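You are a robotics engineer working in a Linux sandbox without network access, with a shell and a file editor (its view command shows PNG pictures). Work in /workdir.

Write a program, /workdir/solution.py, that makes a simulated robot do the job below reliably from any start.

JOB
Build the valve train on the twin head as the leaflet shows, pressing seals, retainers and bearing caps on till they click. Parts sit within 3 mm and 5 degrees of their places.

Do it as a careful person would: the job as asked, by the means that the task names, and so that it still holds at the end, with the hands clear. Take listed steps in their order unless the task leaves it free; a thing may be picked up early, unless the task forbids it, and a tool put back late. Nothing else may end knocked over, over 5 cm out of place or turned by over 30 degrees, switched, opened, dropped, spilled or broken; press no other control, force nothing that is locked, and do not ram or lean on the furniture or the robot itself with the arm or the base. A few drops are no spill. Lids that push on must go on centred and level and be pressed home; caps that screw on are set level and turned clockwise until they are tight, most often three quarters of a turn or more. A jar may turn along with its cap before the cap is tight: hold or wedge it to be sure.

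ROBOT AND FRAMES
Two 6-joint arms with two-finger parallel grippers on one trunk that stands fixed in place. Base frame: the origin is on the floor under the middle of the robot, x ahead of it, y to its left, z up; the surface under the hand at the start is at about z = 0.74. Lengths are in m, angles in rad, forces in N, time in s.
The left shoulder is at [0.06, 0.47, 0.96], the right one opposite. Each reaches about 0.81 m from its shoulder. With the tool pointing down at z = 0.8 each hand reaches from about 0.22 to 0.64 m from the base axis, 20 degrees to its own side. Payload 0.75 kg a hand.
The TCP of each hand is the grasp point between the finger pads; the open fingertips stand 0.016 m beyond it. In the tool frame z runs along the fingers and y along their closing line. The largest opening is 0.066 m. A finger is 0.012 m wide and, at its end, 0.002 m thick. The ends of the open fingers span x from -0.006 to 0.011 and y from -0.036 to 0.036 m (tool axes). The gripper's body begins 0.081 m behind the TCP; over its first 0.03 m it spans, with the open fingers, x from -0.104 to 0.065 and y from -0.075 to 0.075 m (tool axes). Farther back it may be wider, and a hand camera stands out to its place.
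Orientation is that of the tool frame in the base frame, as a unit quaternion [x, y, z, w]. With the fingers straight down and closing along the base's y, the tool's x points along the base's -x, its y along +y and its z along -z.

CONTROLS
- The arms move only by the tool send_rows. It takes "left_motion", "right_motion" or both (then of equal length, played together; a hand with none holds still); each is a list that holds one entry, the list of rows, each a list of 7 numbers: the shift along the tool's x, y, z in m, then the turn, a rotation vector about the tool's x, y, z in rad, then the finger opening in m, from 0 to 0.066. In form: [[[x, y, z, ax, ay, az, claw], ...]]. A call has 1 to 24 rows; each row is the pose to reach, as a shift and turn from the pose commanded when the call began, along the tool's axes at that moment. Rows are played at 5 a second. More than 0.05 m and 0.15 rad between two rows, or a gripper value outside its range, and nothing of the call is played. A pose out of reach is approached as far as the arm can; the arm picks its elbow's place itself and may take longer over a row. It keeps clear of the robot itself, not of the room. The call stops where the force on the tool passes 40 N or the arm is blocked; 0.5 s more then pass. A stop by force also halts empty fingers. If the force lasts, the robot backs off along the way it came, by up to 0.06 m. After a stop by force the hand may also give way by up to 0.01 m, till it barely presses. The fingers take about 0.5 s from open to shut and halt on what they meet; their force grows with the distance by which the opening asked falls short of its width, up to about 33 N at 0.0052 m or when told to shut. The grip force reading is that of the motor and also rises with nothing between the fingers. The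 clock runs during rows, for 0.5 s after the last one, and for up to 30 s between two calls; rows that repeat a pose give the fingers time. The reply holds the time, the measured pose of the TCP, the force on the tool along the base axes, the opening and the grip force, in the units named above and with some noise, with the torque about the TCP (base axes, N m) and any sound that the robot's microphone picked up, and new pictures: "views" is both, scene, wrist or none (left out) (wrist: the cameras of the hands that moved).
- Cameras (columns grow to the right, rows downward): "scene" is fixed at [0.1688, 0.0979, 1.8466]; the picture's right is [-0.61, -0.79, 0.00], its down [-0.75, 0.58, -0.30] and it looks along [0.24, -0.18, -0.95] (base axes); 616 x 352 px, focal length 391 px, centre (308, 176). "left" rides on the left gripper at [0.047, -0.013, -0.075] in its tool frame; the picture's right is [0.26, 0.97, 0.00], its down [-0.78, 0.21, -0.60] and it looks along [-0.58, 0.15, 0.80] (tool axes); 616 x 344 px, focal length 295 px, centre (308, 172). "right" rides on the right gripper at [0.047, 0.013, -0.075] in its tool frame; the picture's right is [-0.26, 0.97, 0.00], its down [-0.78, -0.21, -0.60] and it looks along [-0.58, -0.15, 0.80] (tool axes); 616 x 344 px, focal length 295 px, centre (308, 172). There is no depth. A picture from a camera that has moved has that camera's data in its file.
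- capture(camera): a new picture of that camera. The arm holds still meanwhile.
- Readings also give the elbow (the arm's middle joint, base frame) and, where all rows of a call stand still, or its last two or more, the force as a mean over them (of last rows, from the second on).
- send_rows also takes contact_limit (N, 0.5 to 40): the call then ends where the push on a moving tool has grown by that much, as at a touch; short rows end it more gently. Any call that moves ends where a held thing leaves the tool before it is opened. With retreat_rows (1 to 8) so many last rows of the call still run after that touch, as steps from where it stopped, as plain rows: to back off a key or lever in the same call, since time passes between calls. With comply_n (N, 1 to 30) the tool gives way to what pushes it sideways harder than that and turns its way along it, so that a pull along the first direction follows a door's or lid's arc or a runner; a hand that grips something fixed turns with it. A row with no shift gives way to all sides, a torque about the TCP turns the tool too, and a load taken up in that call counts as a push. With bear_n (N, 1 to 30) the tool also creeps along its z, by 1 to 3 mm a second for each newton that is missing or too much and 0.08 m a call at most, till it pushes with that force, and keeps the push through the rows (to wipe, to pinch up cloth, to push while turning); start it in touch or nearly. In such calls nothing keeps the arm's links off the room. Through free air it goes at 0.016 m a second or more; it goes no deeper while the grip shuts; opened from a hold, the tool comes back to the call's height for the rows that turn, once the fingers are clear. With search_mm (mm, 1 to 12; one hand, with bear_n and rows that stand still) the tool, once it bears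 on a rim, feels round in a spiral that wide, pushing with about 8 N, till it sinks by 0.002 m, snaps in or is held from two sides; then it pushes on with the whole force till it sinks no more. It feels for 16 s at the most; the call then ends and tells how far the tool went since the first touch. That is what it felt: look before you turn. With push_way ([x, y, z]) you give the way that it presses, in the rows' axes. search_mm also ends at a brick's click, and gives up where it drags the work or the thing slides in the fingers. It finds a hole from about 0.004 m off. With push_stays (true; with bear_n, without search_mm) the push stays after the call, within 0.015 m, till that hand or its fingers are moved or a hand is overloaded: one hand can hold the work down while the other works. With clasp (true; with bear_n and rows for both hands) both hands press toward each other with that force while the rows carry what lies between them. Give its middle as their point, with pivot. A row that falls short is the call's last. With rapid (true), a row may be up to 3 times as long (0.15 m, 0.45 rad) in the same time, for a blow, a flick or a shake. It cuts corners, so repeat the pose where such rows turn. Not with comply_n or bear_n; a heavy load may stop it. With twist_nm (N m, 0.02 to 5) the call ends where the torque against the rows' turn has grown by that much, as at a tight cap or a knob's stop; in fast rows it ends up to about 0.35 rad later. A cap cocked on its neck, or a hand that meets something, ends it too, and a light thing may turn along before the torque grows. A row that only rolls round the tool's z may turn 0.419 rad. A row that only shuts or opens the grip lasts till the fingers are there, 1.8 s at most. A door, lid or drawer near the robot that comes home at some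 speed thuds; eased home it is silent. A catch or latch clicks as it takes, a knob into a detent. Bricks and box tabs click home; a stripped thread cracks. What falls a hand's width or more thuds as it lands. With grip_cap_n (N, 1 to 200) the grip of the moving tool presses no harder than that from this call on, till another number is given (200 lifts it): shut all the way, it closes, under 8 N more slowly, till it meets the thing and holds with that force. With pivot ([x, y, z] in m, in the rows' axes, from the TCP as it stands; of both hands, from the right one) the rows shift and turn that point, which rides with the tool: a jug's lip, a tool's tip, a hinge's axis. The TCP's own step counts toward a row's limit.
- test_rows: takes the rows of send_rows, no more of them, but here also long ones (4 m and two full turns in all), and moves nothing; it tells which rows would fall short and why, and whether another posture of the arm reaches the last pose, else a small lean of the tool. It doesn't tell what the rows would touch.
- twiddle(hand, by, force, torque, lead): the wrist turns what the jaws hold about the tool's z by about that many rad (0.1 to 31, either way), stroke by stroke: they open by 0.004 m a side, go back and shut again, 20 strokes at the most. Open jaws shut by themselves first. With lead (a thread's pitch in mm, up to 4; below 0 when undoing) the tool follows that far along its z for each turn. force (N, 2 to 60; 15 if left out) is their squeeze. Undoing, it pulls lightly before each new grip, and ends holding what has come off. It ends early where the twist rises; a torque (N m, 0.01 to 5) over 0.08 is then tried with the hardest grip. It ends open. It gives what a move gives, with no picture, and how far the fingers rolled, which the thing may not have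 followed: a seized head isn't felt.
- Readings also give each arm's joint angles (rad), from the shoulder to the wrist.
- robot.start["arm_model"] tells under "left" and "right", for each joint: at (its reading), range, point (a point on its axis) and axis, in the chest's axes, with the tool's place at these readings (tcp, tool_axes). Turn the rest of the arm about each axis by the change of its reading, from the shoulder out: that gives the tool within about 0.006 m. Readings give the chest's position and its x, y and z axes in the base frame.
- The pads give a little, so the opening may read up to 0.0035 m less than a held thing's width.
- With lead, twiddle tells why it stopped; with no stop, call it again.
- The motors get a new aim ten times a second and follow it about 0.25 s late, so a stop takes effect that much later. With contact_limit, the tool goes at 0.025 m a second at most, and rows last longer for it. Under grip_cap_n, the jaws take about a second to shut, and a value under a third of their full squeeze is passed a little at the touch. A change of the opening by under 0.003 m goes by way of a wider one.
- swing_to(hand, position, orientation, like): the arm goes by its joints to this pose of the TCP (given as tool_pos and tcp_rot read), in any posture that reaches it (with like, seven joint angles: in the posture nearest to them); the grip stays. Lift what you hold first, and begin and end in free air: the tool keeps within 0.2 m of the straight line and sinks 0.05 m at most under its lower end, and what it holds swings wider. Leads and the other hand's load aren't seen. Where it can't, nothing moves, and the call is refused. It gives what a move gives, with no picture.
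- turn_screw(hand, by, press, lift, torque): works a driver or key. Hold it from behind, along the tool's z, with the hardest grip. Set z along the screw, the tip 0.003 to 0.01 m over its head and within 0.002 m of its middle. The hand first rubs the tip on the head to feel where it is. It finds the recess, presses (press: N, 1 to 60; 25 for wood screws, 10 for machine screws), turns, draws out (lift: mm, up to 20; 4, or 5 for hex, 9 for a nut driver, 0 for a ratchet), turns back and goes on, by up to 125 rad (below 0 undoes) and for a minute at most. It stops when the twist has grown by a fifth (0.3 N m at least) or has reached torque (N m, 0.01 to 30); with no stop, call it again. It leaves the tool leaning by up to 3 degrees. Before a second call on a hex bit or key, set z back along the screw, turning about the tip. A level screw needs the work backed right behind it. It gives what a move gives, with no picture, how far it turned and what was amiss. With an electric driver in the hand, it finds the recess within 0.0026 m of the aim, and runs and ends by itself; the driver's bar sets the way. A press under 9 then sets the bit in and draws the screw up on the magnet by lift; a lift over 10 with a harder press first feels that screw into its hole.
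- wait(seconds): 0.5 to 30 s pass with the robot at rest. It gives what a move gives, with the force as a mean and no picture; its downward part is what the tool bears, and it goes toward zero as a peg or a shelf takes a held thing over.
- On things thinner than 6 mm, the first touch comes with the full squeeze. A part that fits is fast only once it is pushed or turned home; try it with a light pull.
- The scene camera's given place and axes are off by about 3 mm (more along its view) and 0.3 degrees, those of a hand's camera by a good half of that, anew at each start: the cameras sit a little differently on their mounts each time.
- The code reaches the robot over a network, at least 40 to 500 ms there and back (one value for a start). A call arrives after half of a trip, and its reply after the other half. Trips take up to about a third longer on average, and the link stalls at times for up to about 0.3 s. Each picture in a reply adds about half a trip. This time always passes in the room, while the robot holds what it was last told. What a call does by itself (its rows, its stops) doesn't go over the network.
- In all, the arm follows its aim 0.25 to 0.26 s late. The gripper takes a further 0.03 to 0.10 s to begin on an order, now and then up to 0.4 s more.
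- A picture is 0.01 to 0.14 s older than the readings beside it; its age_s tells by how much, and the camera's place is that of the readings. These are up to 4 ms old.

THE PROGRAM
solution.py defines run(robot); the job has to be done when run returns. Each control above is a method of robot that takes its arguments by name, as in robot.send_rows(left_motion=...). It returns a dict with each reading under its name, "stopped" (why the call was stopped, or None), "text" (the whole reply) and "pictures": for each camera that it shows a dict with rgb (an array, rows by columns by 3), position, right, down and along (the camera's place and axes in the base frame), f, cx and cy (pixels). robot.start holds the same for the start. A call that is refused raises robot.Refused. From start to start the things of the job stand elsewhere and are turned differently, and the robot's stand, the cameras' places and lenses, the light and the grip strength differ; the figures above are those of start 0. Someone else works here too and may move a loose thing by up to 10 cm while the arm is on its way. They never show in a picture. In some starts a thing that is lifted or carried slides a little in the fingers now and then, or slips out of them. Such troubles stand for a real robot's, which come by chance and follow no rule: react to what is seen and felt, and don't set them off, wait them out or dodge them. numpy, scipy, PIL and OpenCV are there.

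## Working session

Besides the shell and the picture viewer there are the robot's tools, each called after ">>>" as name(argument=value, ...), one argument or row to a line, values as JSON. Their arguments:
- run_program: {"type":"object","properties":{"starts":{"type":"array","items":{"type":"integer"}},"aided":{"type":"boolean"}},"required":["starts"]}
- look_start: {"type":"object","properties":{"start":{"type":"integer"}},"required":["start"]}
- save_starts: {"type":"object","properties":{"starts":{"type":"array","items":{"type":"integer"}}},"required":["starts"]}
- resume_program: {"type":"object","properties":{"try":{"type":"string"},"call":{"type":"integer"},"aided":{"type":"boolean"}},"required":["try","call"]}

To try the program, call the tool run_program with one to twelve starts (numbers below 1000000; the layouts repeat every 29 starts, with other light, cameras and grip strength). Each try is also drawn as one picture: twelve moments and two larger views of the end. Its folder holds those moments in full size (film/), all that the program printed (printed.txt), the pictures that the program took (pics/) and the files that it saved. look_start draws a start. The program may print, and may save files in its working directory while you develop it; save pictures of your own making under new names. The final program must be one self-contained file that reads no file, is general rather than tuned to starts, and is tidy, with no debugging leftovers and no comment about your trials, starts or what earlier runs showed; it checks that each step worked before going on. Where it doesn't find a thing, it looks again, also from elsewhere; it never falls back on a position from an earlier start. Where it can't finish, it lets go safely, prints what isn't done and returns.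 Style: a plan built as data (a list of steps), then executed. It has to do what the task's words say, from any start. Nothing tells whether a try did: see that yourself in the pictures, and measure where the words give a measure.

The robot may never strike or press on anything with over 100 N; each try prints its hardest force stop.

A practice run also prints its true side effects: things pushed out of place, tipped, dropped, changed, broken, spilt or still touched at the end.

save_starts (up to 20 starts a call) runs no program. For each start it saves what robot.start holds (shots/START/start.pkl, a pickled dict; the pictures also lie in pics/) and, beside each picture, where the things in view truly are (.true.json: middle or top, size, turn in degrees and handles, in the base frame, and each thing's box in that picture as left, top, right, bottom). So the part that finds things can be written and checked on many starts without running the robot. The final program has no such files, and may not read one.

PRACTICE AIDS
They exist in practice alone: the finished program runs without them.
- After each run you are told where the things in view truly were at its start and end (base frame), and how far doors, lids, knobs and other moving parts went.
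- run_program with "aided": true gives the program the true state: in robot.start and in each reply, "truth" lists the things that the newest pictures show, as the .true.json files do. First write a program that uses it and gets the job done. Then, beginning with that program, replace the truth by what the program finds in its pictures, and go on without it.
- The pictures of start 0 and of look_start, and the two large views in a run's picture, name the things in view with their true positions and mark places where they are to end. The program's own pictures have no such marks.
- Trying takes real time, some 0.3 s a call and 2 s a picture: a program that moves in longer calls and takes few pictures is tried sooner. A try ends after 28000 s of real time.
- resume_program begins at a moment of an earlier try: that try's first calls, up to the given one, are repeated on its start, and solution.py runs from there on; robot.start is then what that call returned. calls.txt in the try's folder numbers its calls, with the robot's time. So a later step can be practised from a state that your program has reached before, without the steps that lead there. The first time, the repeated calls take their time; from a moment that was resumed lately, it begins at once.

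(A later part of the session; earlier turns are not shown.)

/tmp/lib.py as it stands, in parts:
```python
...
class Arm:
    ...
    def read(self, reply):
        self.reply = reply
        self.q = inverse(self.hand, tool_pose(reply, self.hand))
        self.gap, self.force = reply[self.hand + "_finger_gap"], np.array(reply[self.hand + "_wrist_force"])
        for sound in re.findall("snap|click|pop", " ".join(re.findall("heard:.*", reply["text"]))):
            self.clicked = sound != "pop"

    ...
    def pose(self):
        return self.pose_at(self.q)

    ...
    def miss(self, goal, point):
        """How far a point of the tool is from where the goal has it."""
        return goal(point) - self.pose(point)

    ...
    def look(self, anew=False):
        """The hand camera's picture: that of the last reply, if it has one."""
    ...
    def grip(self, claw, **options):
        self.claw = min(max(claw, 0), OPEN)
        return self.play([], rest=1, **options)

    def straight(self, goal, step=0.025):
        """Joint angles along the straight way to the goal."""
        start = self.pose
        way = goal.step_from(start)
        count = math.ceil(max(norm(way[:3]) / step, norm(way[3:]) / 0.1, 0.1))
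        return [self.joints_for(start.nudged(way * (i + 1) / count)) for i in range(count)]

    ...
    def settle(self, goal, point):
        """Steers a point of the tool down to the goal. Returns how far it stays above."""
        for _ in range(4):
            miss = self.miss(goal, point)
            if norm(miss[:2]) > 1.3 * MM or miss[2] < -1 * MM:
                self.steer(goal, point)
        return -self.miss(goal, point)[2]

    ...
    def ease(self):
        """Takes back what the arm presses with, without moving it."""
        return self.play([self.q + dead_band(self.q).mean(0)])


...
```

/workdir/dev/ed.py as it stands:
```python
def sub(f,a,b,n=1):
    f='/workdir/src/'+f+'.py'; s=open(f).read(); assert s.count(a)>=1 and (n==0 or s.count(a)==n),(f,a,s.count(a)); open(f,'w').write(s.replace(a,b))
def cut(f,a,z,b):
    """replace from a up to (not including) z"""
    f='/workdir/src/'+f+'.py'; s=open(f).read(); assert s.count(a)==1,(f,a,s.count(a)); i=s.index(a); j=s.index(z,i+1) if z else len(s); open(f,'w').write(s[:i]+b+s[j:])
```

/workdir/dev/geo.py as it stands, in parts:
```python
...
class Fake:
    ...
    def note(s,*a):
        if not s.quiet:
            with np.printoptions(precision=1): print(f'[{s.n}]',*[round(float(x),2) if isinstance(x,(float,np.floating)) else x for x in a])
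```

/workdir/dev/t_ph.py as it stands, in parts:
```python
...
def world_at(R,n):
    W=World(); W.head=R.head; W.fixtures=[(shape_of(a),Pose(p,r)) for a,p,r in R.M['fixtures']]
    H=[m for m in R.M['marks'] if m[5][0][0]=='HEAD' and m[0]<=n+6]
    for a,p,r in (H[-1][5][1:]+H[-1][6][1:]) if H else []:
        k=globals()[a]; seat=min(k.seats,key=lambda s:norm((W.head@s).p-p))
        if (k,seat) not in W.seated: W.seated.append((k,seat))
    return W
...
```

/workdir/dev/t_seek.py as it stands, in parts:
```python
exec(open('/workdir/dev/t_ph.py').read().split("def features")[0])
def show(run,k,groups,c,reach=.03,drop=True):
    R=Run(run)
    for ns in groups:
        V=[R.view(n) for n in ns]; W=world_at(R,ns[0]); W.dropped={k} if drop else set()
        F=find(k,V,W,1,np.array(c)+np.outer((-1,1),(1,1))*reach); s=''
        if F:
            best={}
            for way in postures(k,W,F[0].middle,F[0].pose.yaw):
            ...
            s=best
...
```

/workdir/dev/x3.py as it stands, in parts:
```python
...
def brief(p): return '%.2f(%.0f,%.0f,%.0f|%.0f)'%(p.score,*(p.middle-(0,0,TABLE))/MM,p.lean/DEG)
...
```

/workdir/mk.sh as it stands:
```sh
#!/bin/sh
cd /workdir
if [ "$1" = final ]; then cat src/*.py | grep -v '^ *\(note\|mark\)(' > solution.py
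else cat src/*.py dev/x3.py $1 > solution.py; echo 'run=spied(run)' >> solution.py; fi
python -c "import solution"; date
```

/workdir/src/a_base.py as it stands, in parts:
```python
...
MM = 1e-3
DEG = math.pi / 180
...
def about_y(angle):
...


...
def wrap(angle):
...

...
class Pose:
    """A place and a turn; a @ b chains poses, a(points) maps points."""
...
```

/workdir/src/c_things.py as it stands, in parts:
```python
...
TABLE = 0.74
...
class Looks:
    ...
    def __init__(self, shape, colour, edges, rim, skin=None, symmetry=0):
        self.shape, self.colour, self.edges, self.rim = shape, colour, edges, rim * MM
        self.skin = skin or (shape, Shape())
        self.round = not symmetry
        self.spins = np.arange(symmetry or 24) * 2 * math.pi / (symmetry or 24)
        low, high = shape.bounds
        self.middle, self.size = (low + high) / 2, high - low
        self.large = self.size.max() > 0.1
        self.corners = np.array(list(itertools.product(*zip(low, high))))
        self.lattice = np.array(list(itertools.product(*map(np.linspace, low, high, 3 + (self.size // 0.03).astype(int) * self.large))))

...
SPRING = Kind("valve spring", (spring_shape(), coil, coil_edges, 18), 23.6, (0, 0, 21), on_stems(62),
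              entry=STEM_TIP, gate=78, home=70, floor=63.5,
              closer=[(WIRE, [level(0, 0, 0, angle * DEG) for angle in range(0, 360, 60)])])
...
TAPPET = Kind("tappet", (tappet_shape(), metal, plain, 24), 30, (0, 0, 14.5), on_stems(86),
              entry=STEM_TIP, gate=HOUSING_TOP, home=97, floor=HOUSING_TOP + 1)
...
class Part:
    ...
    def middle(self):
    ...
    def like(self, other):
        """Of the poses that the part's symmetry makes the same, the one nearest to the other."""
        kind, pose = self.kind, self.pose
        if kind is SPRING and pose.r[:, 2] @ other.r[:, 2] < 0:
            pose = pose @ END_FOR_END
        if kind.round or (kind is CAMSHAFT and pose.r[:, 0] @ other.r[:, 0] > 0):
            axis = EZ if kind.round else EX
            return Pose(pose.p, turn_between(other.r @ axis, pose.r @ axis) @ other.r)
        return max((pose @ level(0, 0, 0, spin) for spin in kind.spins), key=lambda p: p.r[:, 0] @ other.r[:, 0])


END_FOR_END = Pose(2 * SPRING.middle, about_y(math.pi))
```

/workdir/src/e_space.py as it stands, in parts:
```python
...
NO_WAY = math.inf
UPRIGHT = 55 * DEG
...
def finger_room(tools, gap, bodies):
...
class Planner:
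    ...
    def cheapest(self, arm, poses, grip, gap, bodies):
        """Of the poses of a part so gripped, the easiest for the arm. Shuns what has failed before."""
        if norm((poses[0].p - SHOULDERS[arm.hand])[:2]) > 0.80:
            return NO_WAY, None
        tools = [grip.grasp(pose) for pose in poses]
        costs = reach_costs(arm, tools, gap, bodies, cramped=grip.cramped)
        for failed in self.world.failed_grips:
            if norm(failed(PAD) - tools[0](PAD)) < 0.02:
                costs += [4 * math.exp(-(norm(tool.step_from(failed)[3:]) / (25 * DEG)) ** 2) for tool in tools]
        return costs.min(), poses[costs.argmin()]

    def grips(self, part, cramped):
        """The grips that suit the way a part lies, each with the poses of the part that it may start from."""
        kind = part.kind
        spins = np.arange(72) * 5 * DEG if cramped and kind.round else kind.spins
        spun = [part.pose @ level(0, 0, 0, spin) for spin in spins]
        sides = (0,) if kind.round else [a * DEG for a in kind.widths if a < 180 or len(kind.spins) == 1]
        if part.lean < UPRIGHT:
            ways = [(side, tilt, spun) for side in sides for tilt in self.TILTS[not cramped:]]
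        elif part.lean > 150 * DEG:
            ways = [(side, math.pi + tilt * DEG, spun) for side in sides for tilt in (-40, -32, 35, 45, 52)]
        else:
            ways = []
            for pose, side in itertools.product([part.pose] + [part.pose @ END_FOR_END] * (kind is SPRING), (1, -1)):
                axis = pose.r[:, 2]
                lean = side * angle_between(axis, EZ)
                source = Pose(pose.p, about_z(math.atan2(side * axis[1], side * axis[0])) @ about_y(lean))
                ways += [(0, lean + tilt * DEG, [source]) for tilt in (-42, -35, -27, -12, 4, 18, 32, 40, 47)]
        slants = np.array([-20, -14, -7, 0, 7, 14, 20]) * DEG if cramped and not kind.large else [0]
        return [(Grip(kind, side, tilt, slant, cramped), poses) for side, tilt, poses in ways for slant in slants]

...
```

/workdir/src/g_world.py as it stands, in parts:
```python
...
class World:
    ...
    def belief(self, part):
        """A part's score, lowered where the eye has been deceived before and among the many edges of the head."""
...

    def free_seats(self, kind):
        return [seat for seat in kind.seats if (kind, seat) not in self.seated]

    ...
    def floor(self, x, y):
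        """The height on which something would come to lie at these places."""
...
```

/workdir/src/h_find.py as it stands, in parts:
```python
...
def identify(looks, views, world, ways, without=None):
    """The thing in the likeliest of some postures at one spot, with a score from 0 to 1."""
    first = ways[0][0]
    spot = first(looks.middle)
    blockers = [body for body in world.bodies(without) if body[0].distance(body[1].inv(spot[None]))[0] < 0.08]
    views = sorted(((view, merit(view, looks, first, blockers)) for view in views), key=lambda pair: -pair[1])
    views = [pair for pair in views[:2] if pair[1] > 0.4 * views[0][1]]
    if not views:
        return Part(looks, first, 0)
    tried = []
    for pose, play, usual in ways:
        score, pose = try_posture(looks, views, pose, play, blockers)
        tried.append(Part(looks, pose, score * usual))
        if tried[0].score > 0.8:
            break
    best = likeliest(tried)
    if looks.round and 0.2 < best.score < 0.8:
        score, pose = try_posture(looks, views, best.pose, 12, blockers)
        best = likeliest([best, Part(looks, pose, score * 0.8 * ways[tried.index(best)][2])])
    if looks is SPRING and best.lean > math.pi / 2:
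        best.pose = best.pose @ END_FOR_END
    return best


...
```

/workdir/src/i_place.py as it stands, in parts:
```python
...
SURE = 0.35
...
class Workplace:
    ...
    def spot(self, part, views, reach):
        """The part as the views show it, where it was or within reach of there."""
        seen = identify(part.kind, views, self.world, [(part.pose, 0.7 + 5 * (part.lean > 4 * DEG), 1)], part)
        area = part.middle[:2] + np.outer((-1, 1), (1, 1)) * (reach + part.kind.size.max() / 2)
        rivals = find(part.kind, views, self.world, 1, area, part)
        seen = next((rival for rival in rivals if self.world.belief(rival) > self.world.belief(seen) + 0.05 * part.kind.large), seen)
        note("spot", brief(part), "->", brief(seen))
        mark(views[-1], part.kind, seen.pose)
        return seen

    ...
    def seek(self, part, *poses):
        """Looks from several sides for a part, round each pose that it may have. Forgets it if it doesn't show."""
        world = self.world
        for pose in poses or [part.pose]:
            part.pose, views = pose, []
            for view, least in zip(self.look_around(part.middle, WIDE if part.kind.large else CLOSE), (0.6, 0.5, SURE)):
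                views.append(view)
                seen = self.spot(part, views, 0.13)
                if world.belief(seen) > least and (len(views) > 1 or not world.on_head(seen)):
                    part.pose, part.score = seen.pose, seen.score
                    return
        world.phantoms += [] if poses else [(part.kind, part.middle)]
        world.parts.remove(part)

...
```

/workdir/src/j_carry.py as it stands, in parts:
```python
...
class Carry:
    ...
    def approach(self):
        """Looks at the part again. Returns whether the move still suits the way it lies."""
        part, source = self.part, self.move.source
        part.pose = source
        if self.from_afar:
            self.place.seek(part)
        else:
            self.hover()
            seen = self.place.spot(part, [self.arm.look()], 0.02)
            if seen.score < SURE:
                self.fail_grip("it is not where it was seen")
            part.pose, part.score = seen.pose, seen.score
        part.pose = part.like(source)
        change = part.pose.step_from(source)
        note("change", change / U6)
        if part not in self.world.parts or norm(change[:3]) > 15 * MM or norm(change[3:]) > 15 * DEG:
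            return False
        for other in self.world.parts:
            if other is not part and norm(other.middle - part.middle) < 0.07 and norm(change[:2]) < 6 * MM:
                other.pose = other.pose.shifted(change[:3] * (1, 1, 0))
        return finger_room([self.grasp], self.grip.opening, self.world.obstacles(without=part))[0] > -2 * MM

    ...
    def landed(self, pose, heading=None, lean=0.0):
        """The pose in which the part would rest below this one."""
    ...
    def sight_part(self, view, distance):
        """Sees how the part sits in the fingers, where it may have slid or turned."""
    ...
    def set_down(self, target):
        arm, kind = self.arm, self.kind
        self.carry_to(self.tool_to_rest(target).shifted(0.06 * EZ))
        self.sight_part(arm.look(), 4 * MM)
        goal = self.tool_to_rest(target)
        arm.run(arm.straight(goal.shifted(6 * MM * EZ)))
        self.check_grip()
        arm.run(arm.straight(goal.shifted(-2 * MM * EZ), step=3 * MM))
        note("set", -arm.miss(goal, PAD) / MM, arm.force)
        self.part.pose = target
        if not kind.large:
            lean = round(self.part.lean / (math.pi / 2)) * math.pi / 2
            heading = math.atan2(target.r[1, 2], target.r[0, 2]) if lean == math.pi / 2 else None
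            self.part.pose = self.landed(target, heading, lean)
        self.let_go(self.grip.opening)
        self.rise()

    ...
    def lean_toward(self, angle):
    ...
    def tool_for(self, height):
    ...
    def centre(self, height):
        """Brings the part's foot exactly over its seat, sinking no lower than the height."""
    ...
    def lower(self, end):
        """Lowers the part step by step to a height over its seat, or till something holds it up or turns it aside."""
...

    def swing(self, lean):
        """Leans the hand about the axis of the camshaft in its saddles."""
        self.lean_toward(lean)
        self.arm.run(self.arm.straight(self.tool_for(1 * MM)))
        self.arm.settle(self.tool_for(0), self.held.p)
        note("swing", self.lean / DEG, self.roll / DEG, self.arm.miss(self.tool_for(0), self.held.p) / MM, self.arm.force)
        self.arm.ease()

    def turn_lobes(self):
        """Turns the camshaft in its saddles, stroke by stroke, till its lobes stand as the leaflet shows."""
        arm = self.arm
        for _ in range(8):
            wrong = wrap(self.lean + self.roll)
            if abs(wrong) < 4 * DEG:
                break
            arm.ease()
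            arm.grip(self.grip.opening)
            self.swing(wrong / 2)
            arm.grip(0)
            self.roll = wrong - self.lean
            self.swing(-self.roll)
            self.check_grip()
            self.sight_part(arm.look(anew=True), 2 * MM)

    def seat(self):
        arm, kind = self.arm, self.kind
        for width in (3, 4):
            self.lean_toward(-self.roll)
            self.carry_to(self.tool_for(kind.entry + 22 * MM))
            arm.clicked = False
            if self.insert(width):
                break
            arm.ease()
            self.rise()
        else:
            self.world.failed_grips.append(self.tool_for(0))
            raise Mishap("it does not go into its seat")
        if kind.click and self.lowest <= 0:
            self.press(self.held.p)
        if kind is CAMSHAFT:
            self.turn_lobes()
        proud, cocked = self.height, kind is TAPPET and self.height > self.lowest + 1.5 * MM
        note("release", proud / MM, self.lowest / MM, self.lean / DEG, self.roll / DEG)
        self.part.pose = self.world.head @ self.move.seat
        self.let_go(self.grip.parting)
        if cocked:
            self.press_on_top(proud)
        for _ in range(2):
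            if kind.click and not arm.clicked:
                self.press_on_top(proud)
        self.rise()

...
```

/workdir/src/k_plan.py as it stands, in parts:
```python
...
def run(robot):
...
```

View /workdir/v/b.png

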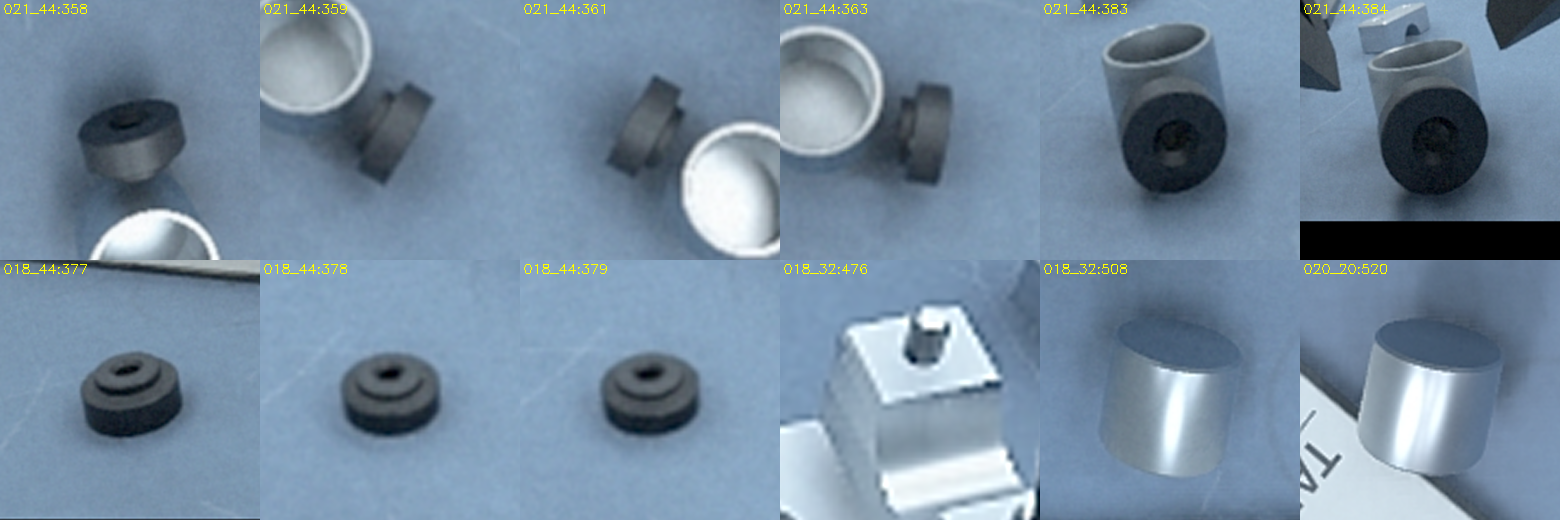

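```bash
cd /workdir && cat src/d_arm.py; cat dev/hack1.py; cat dev/ed.py
```

```text
# ---------------------------------------------------------------- the arms

UPPER_ARM, ELBOW_OFFSET, FOREARM, WRIST = 0.3058, 0.1956, 0.3002, 0.1997
SHOULDERS = {"left": np.array([0.06, 0.47, 0.96]), "right": np.array([0.06, -0.47, 0.96])}
DOWN = np.diag([-1.0, 1, -1])
LOWEST = np.array([-2.9, -0.75, 0.55, -2.3, 0.22, -2.95])
HIGHEST = np.array([2.9, 1.205, 3.0, 2.3, 2.12, 2.95])
# The least turn of each joint that is worth taking up its friction for.
TAKE_UP = np.array([1, 2.5, 2.5, 2, 2, 2]) * 1e-3
# How far off each of the three shifts and three turns may stay in a careful step.
SLACK = np.r_[np.array([0.25, 0.25, 0.8]) * MM, np.array([1, 1, 2]) * DEG]
# How far off the readings may be: joint zeros, bending under weight, the shoulder's place, the camera's aim.
ERROR_SPREAD = np.r_[np.array([1.5, 0.6, 0.8, 3, 2.5, 2.5, 0.5, 0.5, 0.5]) * DEG, [1.0 * MM] * 3, [0.15 * DEG] * 3]


def forward(hand, q):
    """The tool's pose for the angles of waist, shoulder, elbow, forearm roll, wrist and tool roll."""
    waist = about_z(q[0])
    forearm = waist @ about_y(q[1] + q[2])
    tool = forearm @ about_z(q[3]) @ about_y(q[4]) @ about_z(q[5])
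    elbow = SHOULDERS[hand] + UPPER_ARM * (waist @ about_y(q[1] + ELBOW_OFFSET))[:, 2]
    return Pose(elbow + FOREARM * forearm[:, 2] + WRIST * tool[:, 2], tool)


def inverse(hand, pose):
    x, y, z = pose.p - WRIST * pose.r[:, 2] - SHOULDERS[hand]
    waist, out = math.atan2(y, x), math.hypot(x, y)
    bend = math.acos(max(-1, min(1, (out ** 2 + z ** 2 - UPPER_ARM ** 2 - FOREARM ** 2) / (2 * UPPER_ARM * FOREARM))))
    upper = math.atan2(out, z) - math.atan2(FOREARM * math.sin(bend), UPPER_ARM + FOREARM * math.cos(bend))
    m = (about_z(waist) @ about_y(upper + bend)).T @ pose.r
    return np.array([waist, upper - ELBOW_OFFSET, bend + ELBOW_OFFSET, math.atan2(m[1, 2], m[0, 2]),
                     math.acos(max(-1, min(1, m[2, 2]))), math.atan2(m[2, 1], -m[2, 0])])


def joint_errors(q, errors):
    upper, fore = math.sin(q[1] + ELBOW_OFFSET), math.sin(q[1] + q[2])
    loads = np.array([0, (upper + fore) / 2 - 0.8, fore - 0.9, 0, math.sin(q[1] + q[2] + q[4] * math.cos(q[3])), 0])
    return errors[:6] + loads * errors[[6, 6, 7, 7, 8, 8]]


def true_pose(hand, q, errors):
    pose = forward(hand, q + joint_errors(q, errors))
    return Pose(pose.p + errors[9:12], pose.r @ turn(errors[12:]))


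def dead_band(q):
    """How far below and above a joint's angle its aim may lie without moving it, by weight and friction."""
    out = UPPER_ARM * math.sin(q[1] + ELBOW_OFFSET) + FOREARM * math.sin(q[1] + q[2])
    middle = np.array([0, 7.5 - 60 * out, -7, 0, -2, 0]) * 1e-3
    half = np.array([2.4, 31 * max(out, 0.1), 5, 3, 4, 3]) * 1e-3
    return np.array([middle - half, middle + half])


def jacobian(hand, q, point):
    """The shift of a point of the tool, and the tool's turn, for a turn of each joint."""
    here = forward(hand, q) @ Pose(point)
    return np.array([(forward(hand, q + step) @ Pose(point)).step_from(here) for step in np.eye(6) * 1e-4]).T / 1e-4


def leaning(azimuth, tilt):
    """The tool's turn when it points down and its tips lean out toward the azimuth."""
    return about_z(azimuth) @ about_y(-tilt) @ DOWN


class Arm:
    """One arm: what it reads, what it was last told, and how its readings err."""

    def __init__(self, robot, hand):
        self.robot, self.hand = robot, hand
        self.errors = np.zeros(len(ERROR_SPREAD))
        self.mount = find_mount(robot.start, hand)
        self.mat = MAT_COLOUR
        self.claw = OPEN
        self.clicked = False
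        self.read(robot.start)
        self.aim, self.adrift = self.q, True

    def read(self, reply):
        self.reply = reply
        self.q = inverse(self.hand, tool_pose(reply, self.hand))
        self.gap, self.force = reply[self.hand + "_finger_gap"], np.array(reply[self.hand + "_wrist_force"])
        for sound in re.findall("snap|click|pop", " ".join(re.findall("heard:.*", reply["text"]))):
            self.clicked = sound != "pop"

    @property
    def pose(self):
        return self.pose_at(self.q)

    def pose_at(self, q):
        return true_pose(self.hand, q, self.errors)

    def joints_for(self, pose):
        q = inverse(self.hand, Pose(pose.p - self.errors[9:12], pose.r @ turn(-self.errors[12:])))
        return q - joint_errors(q - self.errors[:6], self.errors)

    def miss(self, goal, point):
        """How far a point of the tool is from where the goal has it."""
        return goal(point) - self.pose(point)

    def anchor(self):
        """In free air: gives the arm an aim that is known exactly, after the robot chose one of its own."""
        if self.adrift:
            aim = self.q + dead_band(self.q).mean(0)
            pose = forward(self.hand, aim)
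            with suppress(self.robot.Refused):
                self.played(aim, self.robot.swing_to(
                    hand=self.hand, position=pose.p.tolist(), orientation=Rotation.from_matrix(pose.r).as_quat().tolist(),
                    like=list(self.reply[self.hand + "_joint angles"])))
                self.adrift = bool(self.reply["stopped"])

    def aims_for(self, path, careful=False):
        """The aims that lead the joints along the path. careful: takes up the friction slowly, as it is now."""
        aims, last, play = [], self.q, self.aim - self.q
        for q in path:
            low, high = dead_band(q)
            if careful:
                low, high = np.minimum(low, play), np.maximum(high, play)
            play = np.clip(play + (high - low) * (q - last) / TAKE_UP * (0.4 if careful else 1), low, high)
            aims.append(q + play)
            last = q
        return aims

    def paced(self, aims):
        """The aims, with more of them between those that lie too far apart for one row."""
        done, ahead = [self.aim], list(aims)
        while ahead:
            step = forward(self.hand, ahead[0]).step_from(forward(self.hand, done[-1]))
            if norm(step[:3]) > 0.049 or norm(step[3:]) > 0.147:
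                ahead.insert(0, (done[-1] + ahead[0]) / 2)
            else:
                done.append(ahead.pop(0))
        return done[1:] or done

    def rows_for(self, aims):
        back = forward(self.hand, self.aim).inv
        steps = [back @ forward(self.hand, aim) for aim in aims]
        return [[[*step.p.tolist(), *turn_of(step.r).tolist(), float(self.claw)] for step in steps]]

    def played(self, aim, reply, own_way=False):
        """Books a call's outcome. Where the robot chose its own way, its aim is guessed from the readings."""
        self.read(reply)
        if reply["stopped"]:
            self.aim, self.adrift = self.q, True
        elif own_way or "out of reach" in reply["text"]:
            self.aim, self.adrift = self.q + dead_band(self.q)[1], True
        else:
            self.aim = aim

    def play(self, aims, rest=0, look=False, **options):
        """Plays aims, then rests so many rows. Returns why it stopped, if it did."""
        return play_together({self: aims}, rest, look, **options)

    def run(self, path, rest=0, look=False, **options):
        return self.play(self.aims_for(path), rest, look, **options)

    def look(self, anew=False):
        """The hand camera's picture: that of the last reply, if it has one."""
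        if anew or self.hand not in (self.reply.get("pictures") or {}):
            self.play([], look=True)
        view = View(self.reply["pictures"][self.hand])
        view.arm, view.q, view.pose = self, self.q, self.pose @ self.mount
        cover_fingers(view, self.mount, self.gap)
        view.balance(self.mat)
        self.mat = view.mat
        return view

    def grip(self, claw, **options):
        self.claw = min(max(claw, 0), OPEN)
        return self.play([], rest=1, **options)

    def straight(self, goal, step=0.025):
        """Joint angles along the straight way to the goal."""
        start = self.pose
        way = goal.step_from(start)
        count = math.ceil(max(norm(way[:3]) / step, norm(way[3:]) / 0.1, 0.1))
        return [self.joints_for(start.nudged(way * (i + 1) / count)) for i in range(count)]

    def sweep(self, start, end):
        """Joint angles evenly from start to end, as few as the rows allow."""
        places = [forward(self.hand, start + (end - start) * i / 6) for i in range(7)]
        steps = [b.step_from(a) for a, b in zip(places, places[1:])]
        count = math.ceil(6 * max(max(norm(s[:3]) / 0.042, norm(s[3:]) / 0.13, 0.01) for s in steps))
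        return [start + (end - start) * (i + 1) / count for i in range(count)]

    def steer(self, goal, point, slack=SLACK):
        """One careful step of a point of the tool toward the goal. The shoulder, which has much friction, only sinks."""
        miss = (goal @ Pose(point)).step_from(self.pose @ Pose(point)) * (0.8, 0.8, 1, 0.8, 0.8, 0.8)
        levers = jacobian(self.hand, self.q, point) / slack[:, None]
        for shoulder in (0.01, 1e-5):
            ease = np.diag(1 / np.array([0.01, shoulder, 0.01, 0.006, 0.012, 0.015]))
            step = np.linalg.lstsq(np.vstack([levers, ease]), np.r_[miss / slack, np.zeros(6)], rcond=None)[0]
            if step[1] > 0:
                break
        return self.play(self.aims_for([self.q + step], careful=True), rest=2)

    def settle(self, goal, point):
        """Steers a point of the tool down to the goal. Returns how far it stays above."""
        for _ in range(4):
            miss = self.miss(goal, point)
            if norm(miss[:2]) > 1.3 * MM or miss[2] < -1 * MM:
                self.steer(goal, point)
        return -self.miss(goal, point)[2]

    def push(self, point, depth):
        """Aims so much deeper that a point of the tool presses harder straight down."""
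        lever = -jacobian(self.hand, self.q, point)[2]
        return self.play([self.aim + lever * depth / (lever @ lever)])

    def ease(self):
        """Takes back what the arm presses with, without moving it."""
        return self.play([self.q + dead_band(self.q).mean(0)])


def play_together(aims, rest=0, look=False, **options):
    """Plays each arm's aims in the same calls. Returns why they stopped, if they did."""
    ahead = {arm: arm.paced(way) for arm, way in aims.items()}
    ahead = {arm: way + way[-1:] * rest for arm, way in ahead.items()}
    robot = next(iter(aims)).robot
    while any(ahead.values()):
        ahead = {arm: arm.paced(way) for arm, way in ahead.items()}
        count = min(max(map(len, ahead.values())), 24)
        chunks = {arm: (way + way[-1:] * count)[:count] for arm, way in ahead.items()}
        ahead = {arm: way[count:] for arm, way in ahead.items()}
        rows = {arm.hand + "_motion": arm.rows_for(chunk) for arm, chunk in chunks.items()}
        try:
            reply = robot.send_rows(**rows, **options, **({"views": "wrist"} if look and not any(ahead.values()) else {}))
        except robot.Refused as refusal:
            raise Mishap(f"a move was refused ({refusal})") from refusal
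        for arm, chunk in chunks.items():
            arm.played(chunk[-1], reply, "bear_n" in options)
        if reply["stopped"] or "robot's body" in reply["text"]:
            return reply["stopped"] or "the robot is in the way"
    return None

import os
START=int(os.getcwd().split('start')[-1]) if 'start' in os.getcwd() else -1
COCK=-1 if START in (27,19) else 1.5*MM
if START in (19,20):
    NOSES=tuple(n+{19:100,20:-160}[START] for n in NOSES); LOBES.shape=camshaft_shape(True)
def sub(f,a,b,n=1):
    f='/workdir/src/'+f+'.py'; s=open(f).read(); assert s.count(a)>=1 and (n==0 or s.count(a)==n),(f,a,s.count(a)); open(f,'w').write(s.replace(a,b))
def cut(f,a,z,b):
    """replace from a up to (not including) z"""
    f='/workdir/src/'+f+'.py'; s=open(f).read(); assert s.count(a)==1,(f,a,s.count(a)); i=s.index(a); j=s.index(z,i+1) if z else len(s); open(f,'w').write(s[:i]+b+s[j:])
```

```bash
cd /workdir && export OMP_NUM_THREADS=1; cp -r src old/src7; python - <<'E'
exec(open('/workdir/dev/ed.py').read())
# end for end
sub('c_things',"        self.large = self.size.max() > 0.1\n","        self.large = self.size.max() > 0.1\n        self.end_for_end = Pose(2 * self.middle, about_y(math.pi))\n")
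sub('c_things',"pose = pose @ END_FOR_END","pose = pose @ kind.end_for_end")
sub('c_things',"\n\nEND_FOR_END = Pose(2 * SPRING.middle, about_y(math.pi))\n","")
sub('e_space',"part.pose @ END_FOR_END","part.pose @ kind.end_for_end")
sub('h_find',"best.pose @ END_FOR_END","best.pose @ looks.end_for_end")
# leniency
sub('g_world','''    def free_seats(self, kind):''','''    def leniency(self, part):
        """Less is asked of the sight of a part that has fallen over: the mat is mirrored in its flanks."""
        return 0.6 if part.lean > UPRIGHT and self.floor(*part.middle[:2]) < TABLE + 8 * MM else 1

    def free_seats(self, kind):''')
sub('i_place',"if world.belief(seen) > least and","if world.belief(seen) > least * world.leniency(seen) and")
sub('j_carry',"if seen.score < SURE:","if seen.score < SURE * self.world.leniency(seen):")
sub('i_place','''        note("spot", brief(part)''','''        if part.kind is TAPPET and abs(part.pose.r[2, 2]) < 0.3 and seen.pose.r[:, 2] @ part.pose.r[:, 2] < -0.7:
            seen.pose = seen.pose @ TAPPET.end_for_end
        note("spot", brief(part)''')
sub('i_place','''"""The part as the views show it, where it was or within reach of there."""''','''"""The part as the views show it, where it was or within reach of there. A lying tappet's ends look alike."""''')
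sub('j_carry','''            self.part.pose = self.landed(target, heading, lean)
''','''            self.part.pose = self.landed(target, heading, lean)
            self.world.dropped |= {kind} if lean else set()
''')
# closed fingers
sub('e_space','''        for failed in self.world.failed_grips:''','''        usable = np.flatnonzero(costs < NO_WAY)
        if len(usable):
            costs[usable[finger_room([tools[i] for i in usable], grip.width, bodies) < -1.5 * MM]] = NO_WAY
        for failed in self.world.failed_grips:''')
sub('e_space','''"""Of the poses of a part so gripped, the easiest for the arm. Shuns what has failed before."""''','''"""Of the poses of a part so gripped, the easiest in which the fingers pinch nothing else. Shuns past failures."""''')
cut('j_carry','    def swing(self, lean):','    def seat(self):','''    def swing(self, lean):
        """Leans the hand about the axis of the camshaft, so high over its saddles that the lobes clear the tappets."""
        arm = self.arm
        arm.run(arm.straight(self.tool_for(5 * MM)))
        self.lean_toward(lean)
        arm.run(arm.straight(self.tool_for(5 * MM)))
        note("swing", self.lean / DEG, self.roll / DEG, self.arm.miss(self.tool_for(0), self.held.p) / MM, self.arm.force)

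    def turn_lobes(self):
        """Turns the camshaft in its saddles, stroke by stroke, till its lobes stand as the leaflet shows or turn no more."""
        arm, before = self.arm, math.inf
        while 4 * DEG < abs(wrong := wrap(self.lean + self.roll)) < before - 2 * DEG:
            before, height = abs(wrong), self.height
            arm.ease()
            arm.grip(self.grip.opening)
            self.swing(wrong / 2)
            arm.settle(self.tool_for(height), self.held.p)
            arm.grip(0)
            self.roll = wrong - self.lean
            self.swing(-self.roll)
            self.sight_part(arm.look(), 2 * MM)
            self.centre(3 * MM)
            self.lower(self.lowest)

''')
E
grep -n END_FOR src/*; python --version; ./mk.sh dev/hack1.py; python - <<'E'
exec(open('/workdir/dev/t_seek.py').read().split("if 't_seek'")[0])
R=Run('021_start44'); W=world_at(R,343); 
class A: pass
E
cat dev/t_plan.py | head -30
```

```text
Python 3.13.15
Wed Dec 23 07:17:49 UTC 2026
exec(open('/workdir/dev/sv.py').read())
from multiprocessing import Pool
KINDS=SOUGHT
def one(run):
    V,h,T,A=survey_of(run); W=world_of(run,labelled(h,V),True); out=run[4:]+':'; t0=time.process_time()
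    for kind,_ in PLAN:
        out+=' | '+kind.name.split()[-1][:4]
        for _ in range(12):
            seats=W.free_seats(kind); parts=W.loose(kind)
            if not seats or not parts: break
            m=Planner(A,W).next_move(kind)
            if m is None: out+=' NONE'+str([brief(p) for p in parts]); W.parts=[p for p in W.parts if p not in parts]; W.seated+=[(kind,s) for s in seats]; break
            out+=f" {'' if m.seat else '>' if m.part.kind is kind else '*'+m.part.kind.name[-4:]+brief(m.part)}{'C'*m.grip.cramped}{m.arm.hand[0]}{m.grip.tilt/DEG:.0f}:{m.cost:.0f}"
            if m.seat: W.book_seated(m.part,m.seat)
            else:
                m.part.pose=m.target
                if m.part.lean>1:
                    z=m.target.r[:,2]; m.part.pose=resting(kind,*m.part.middle[:2],math.atan2(z[1],z[0]),math.pi/2)
    return out+f' [{time.process_time()-t0:.0f}s]'
with Pool(2) as P:
    for o in P.imap(one,[r for r in RUNS if len(sys.argv)<2 or r.split('start')[1] in sys.argv[1:]]): print(o)
```

```bash
cd /workdir && export OMP_NUM_THREADS=1; time python dev/t_plan.py 2>&1 | cut -c1-260
```

```text
start0: | seal r4:0 r13:1 l20:1 l13:3 | spri l13:0 l20:1 l32:5 >l13:1 r4:0 | reta r4:1 r13:1 l13:2 r20:3 | hous r13:1 | tapp r4:1 l13:2 l20:3 l32:6 | cams r13:1 | cap r4:0 >r20:1 l13:0 [25s]
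start11: | seal r4:1 l13:3 >l148:26 >l-43:5 r20:1 >l49:5 r20:1 | spri r4:0 l13:0 l20:1 l32:5 | reta r13:1 l13:2 l20:3 l32:5 | hous r4:1 | tapp l13:2 l20:2 >l40:3 r4:1 l32:7 | cams r13:1 | cap r4:0 >r4:1 l13:0 [29s]
start19: | seal r4:1 l13:1 r13:1 r20:4 | spri r4:0 l13:1 l26:3 l32:5 | reta r4:1 l20:1 l26:4 *haft0.82(437,-446,31|0)r4:0 r20:4 | hous r4:1 | tapp r13:2 r4:2 l20:3 l26:4 | cams r20:3 | cap r4:0 r13:1 [29s]
start23: | seal *iner0.56(602,-9,5|0)Cr48:3 r4:1 r4:1 l13:3 l20:4 | spri l13:0 l26:2 >l-42:3 r4:0 >l51:3 r4:0 | reta r4:1 r13:1 l26:3 l32:5 | hous r13:1 | tapp r4:1 l20:3 r32:6 >l40:3 r4:1 | cams r13:1 | cap r13:1 >r40:2 l13:1 [37s]
start19: | seal r4:1 l13:1 r13:1 r20:4 | spri r4:0 l13:1 l26:3 l32:5 | reta r4:1 l13:1 l26:4 r13:3 | hous r4:1 | tapp r13:2 r4:2 l20:3 l26:4 | cams r4:0 | cap r4:0 r13:1 [25s]
start1: | seal r13:1 r4:1 r4:1 l4:1 | spri r4:0 l13:0 l20:1 l26:3 | reta r4:1 l13:1 l20:1 l26:3 | hous r4:1 | tapp l13:2 l20:2 l26:4 >l-12:2 r4:1 | cams r4:0 | cap r4:0 r26:3 [18s]
start13: | seal >Cr13:4 l4:1 r4:0 l13:1 l20:1 | spri r4:0 l4:0 l13:1 >l-47:4 r13:0 | reta l13:1 r4:1 l4:2 l20:3 | hous r20:2 | tapp l4:1 l13:2 l20:2 l32:6 | cams r20:1 | cap >r26:2 r4:0 >Cr40:3 l4:0 [31s]
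start17: | seal l13:1 l20:1 l26:3 >l140:23 >l48:3 l4:0 | spri l4:0 l4:0 l20:1 l13:1 | reta l4:1 r4:1 l20:2 l13:2 | hous r13:1 | tapp l4:2 r4:1 l13:2 l4:1 | cams r13:2 | cap r13:0 l4:0 [29s]
start18: | seal l4:2 l13:3 l4:3 >l-102:21 >l-43:3 l4:1 | spri l4:0 l4:0 l13:1 l32:5 | reta l13:1 l4:1 l4:2 l13:2 | hous r20:2 | tapp l4:1 l4:1 l4:2 l20:3 | cams r26:4 | cap r4:1 >r26:4 l4:0 [23s]
start20: | seal l4:1 l13:1 l13:1 >l-128:23 >l-43:4 r4:1 | spri l4:0 r4:0 l4:0 l13:1 | reta l4:1 r13:1 l13:2 l4:2 | hous r32:10 | tapp l4:1 l4:2 l13:2 l26:3 | cams r13:1 | cap r4:0 >r20:1 l4:0 [33s]
start21: | seal l4:3 l4:3 >l50:4 l13:1 >l93:23 >l55:7 l26:3 | spri l4:0 l13:0 l13:0 r13:1 | reta l13:1 r4:1 l4:2 >l48:3 l13:1 | hous >Cr-12:3 r4:0 | tapp l13:2 l4:1 r4:1 l20:3 | cams r4:0 | cap r4:1 r13:1 [33s]
start22: | seal r4:1 l13:1 l26:3 >l4:3 r4:1 | spri r4:0 l13:2 r26:2 l26:2 | reta r13:1 r4:1 r13:1 l32:5 | hous r4:1 | tapp l26:3 l20:2 >l-12:2 r4:1 >l4:2 r4:1 | cams r4:0 | cap r4:0 r13:0 [29s]
start28: | seal *ppet0.74(573,-22,12|1)Cr20:2 l13:1 r13:1 l20:1 >l4:3 r4:0 | spri r4:0 l13:0 l20:1 >l46:2 r4:0 | reta l13:2 l20:1 r4:1 r20:4 | hous r13:1 | tapp r4:1 l13:2 r32:6 >l32:3 r4:1 | cams r13:1 | cap r4:0 >r26:1 l13:1 [31s]
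start3: | seal r4:1 r13:1 l13:1 l20:1 | spri l13:0 l20:1 l32:5 >l40:4 r4:0 | reta r4:1 r4:1 l20:1 l13:2 | hous r13:1 | tapp l13:2 l20:3 l32:6 >l13:2 r4:1 | cams r13:1 | cap r4:0 >r-25:2 l13:0 [25s]
start4: | seal l20:2 l13:3 >l4:3 r4:0 >l4:2 r4:0 | spri r20:1 l13:0 l20:2 l32:5 | reta r4:1 l13:2 l26:4 >l-12:1 r4:1 | hous r4:1 | tapp r4:1 r4:1 l13:2 l26:4 | cams r4:2 | cap r4:0 r20:4 [29s]
start6: | seal r13:1 l13:1 l13:2 l4:3 | spri l4:0 l4:0 r32:5 >l52:5 r4:0 | reta l4:1 l13:1 r4:1 l4:1 | hous r13:1 | tapp l4:1 l13:2 l4:1 l26:3 | cams >r40:4 r13:1 | cap r4:0 >r4:1 l4:0 [25s]
start9: | seal r4:0 l20:4 >l4:3 r4:0 >l4:3 r4:1 | spri r4:0 l26:2 l32:5 >l50:3 r4:0 | reta r4:1 r13:1 l26:3 l32:5 | hous r4:1 | tapp l26:4 l32:7 >r32:3 r4:1 >l4:2 r4:1 | cams r4:0 | cap r4:1 r26:3 [25s]
real	4m14.074s
user	8m0.062s
sys	0m0.313s
```

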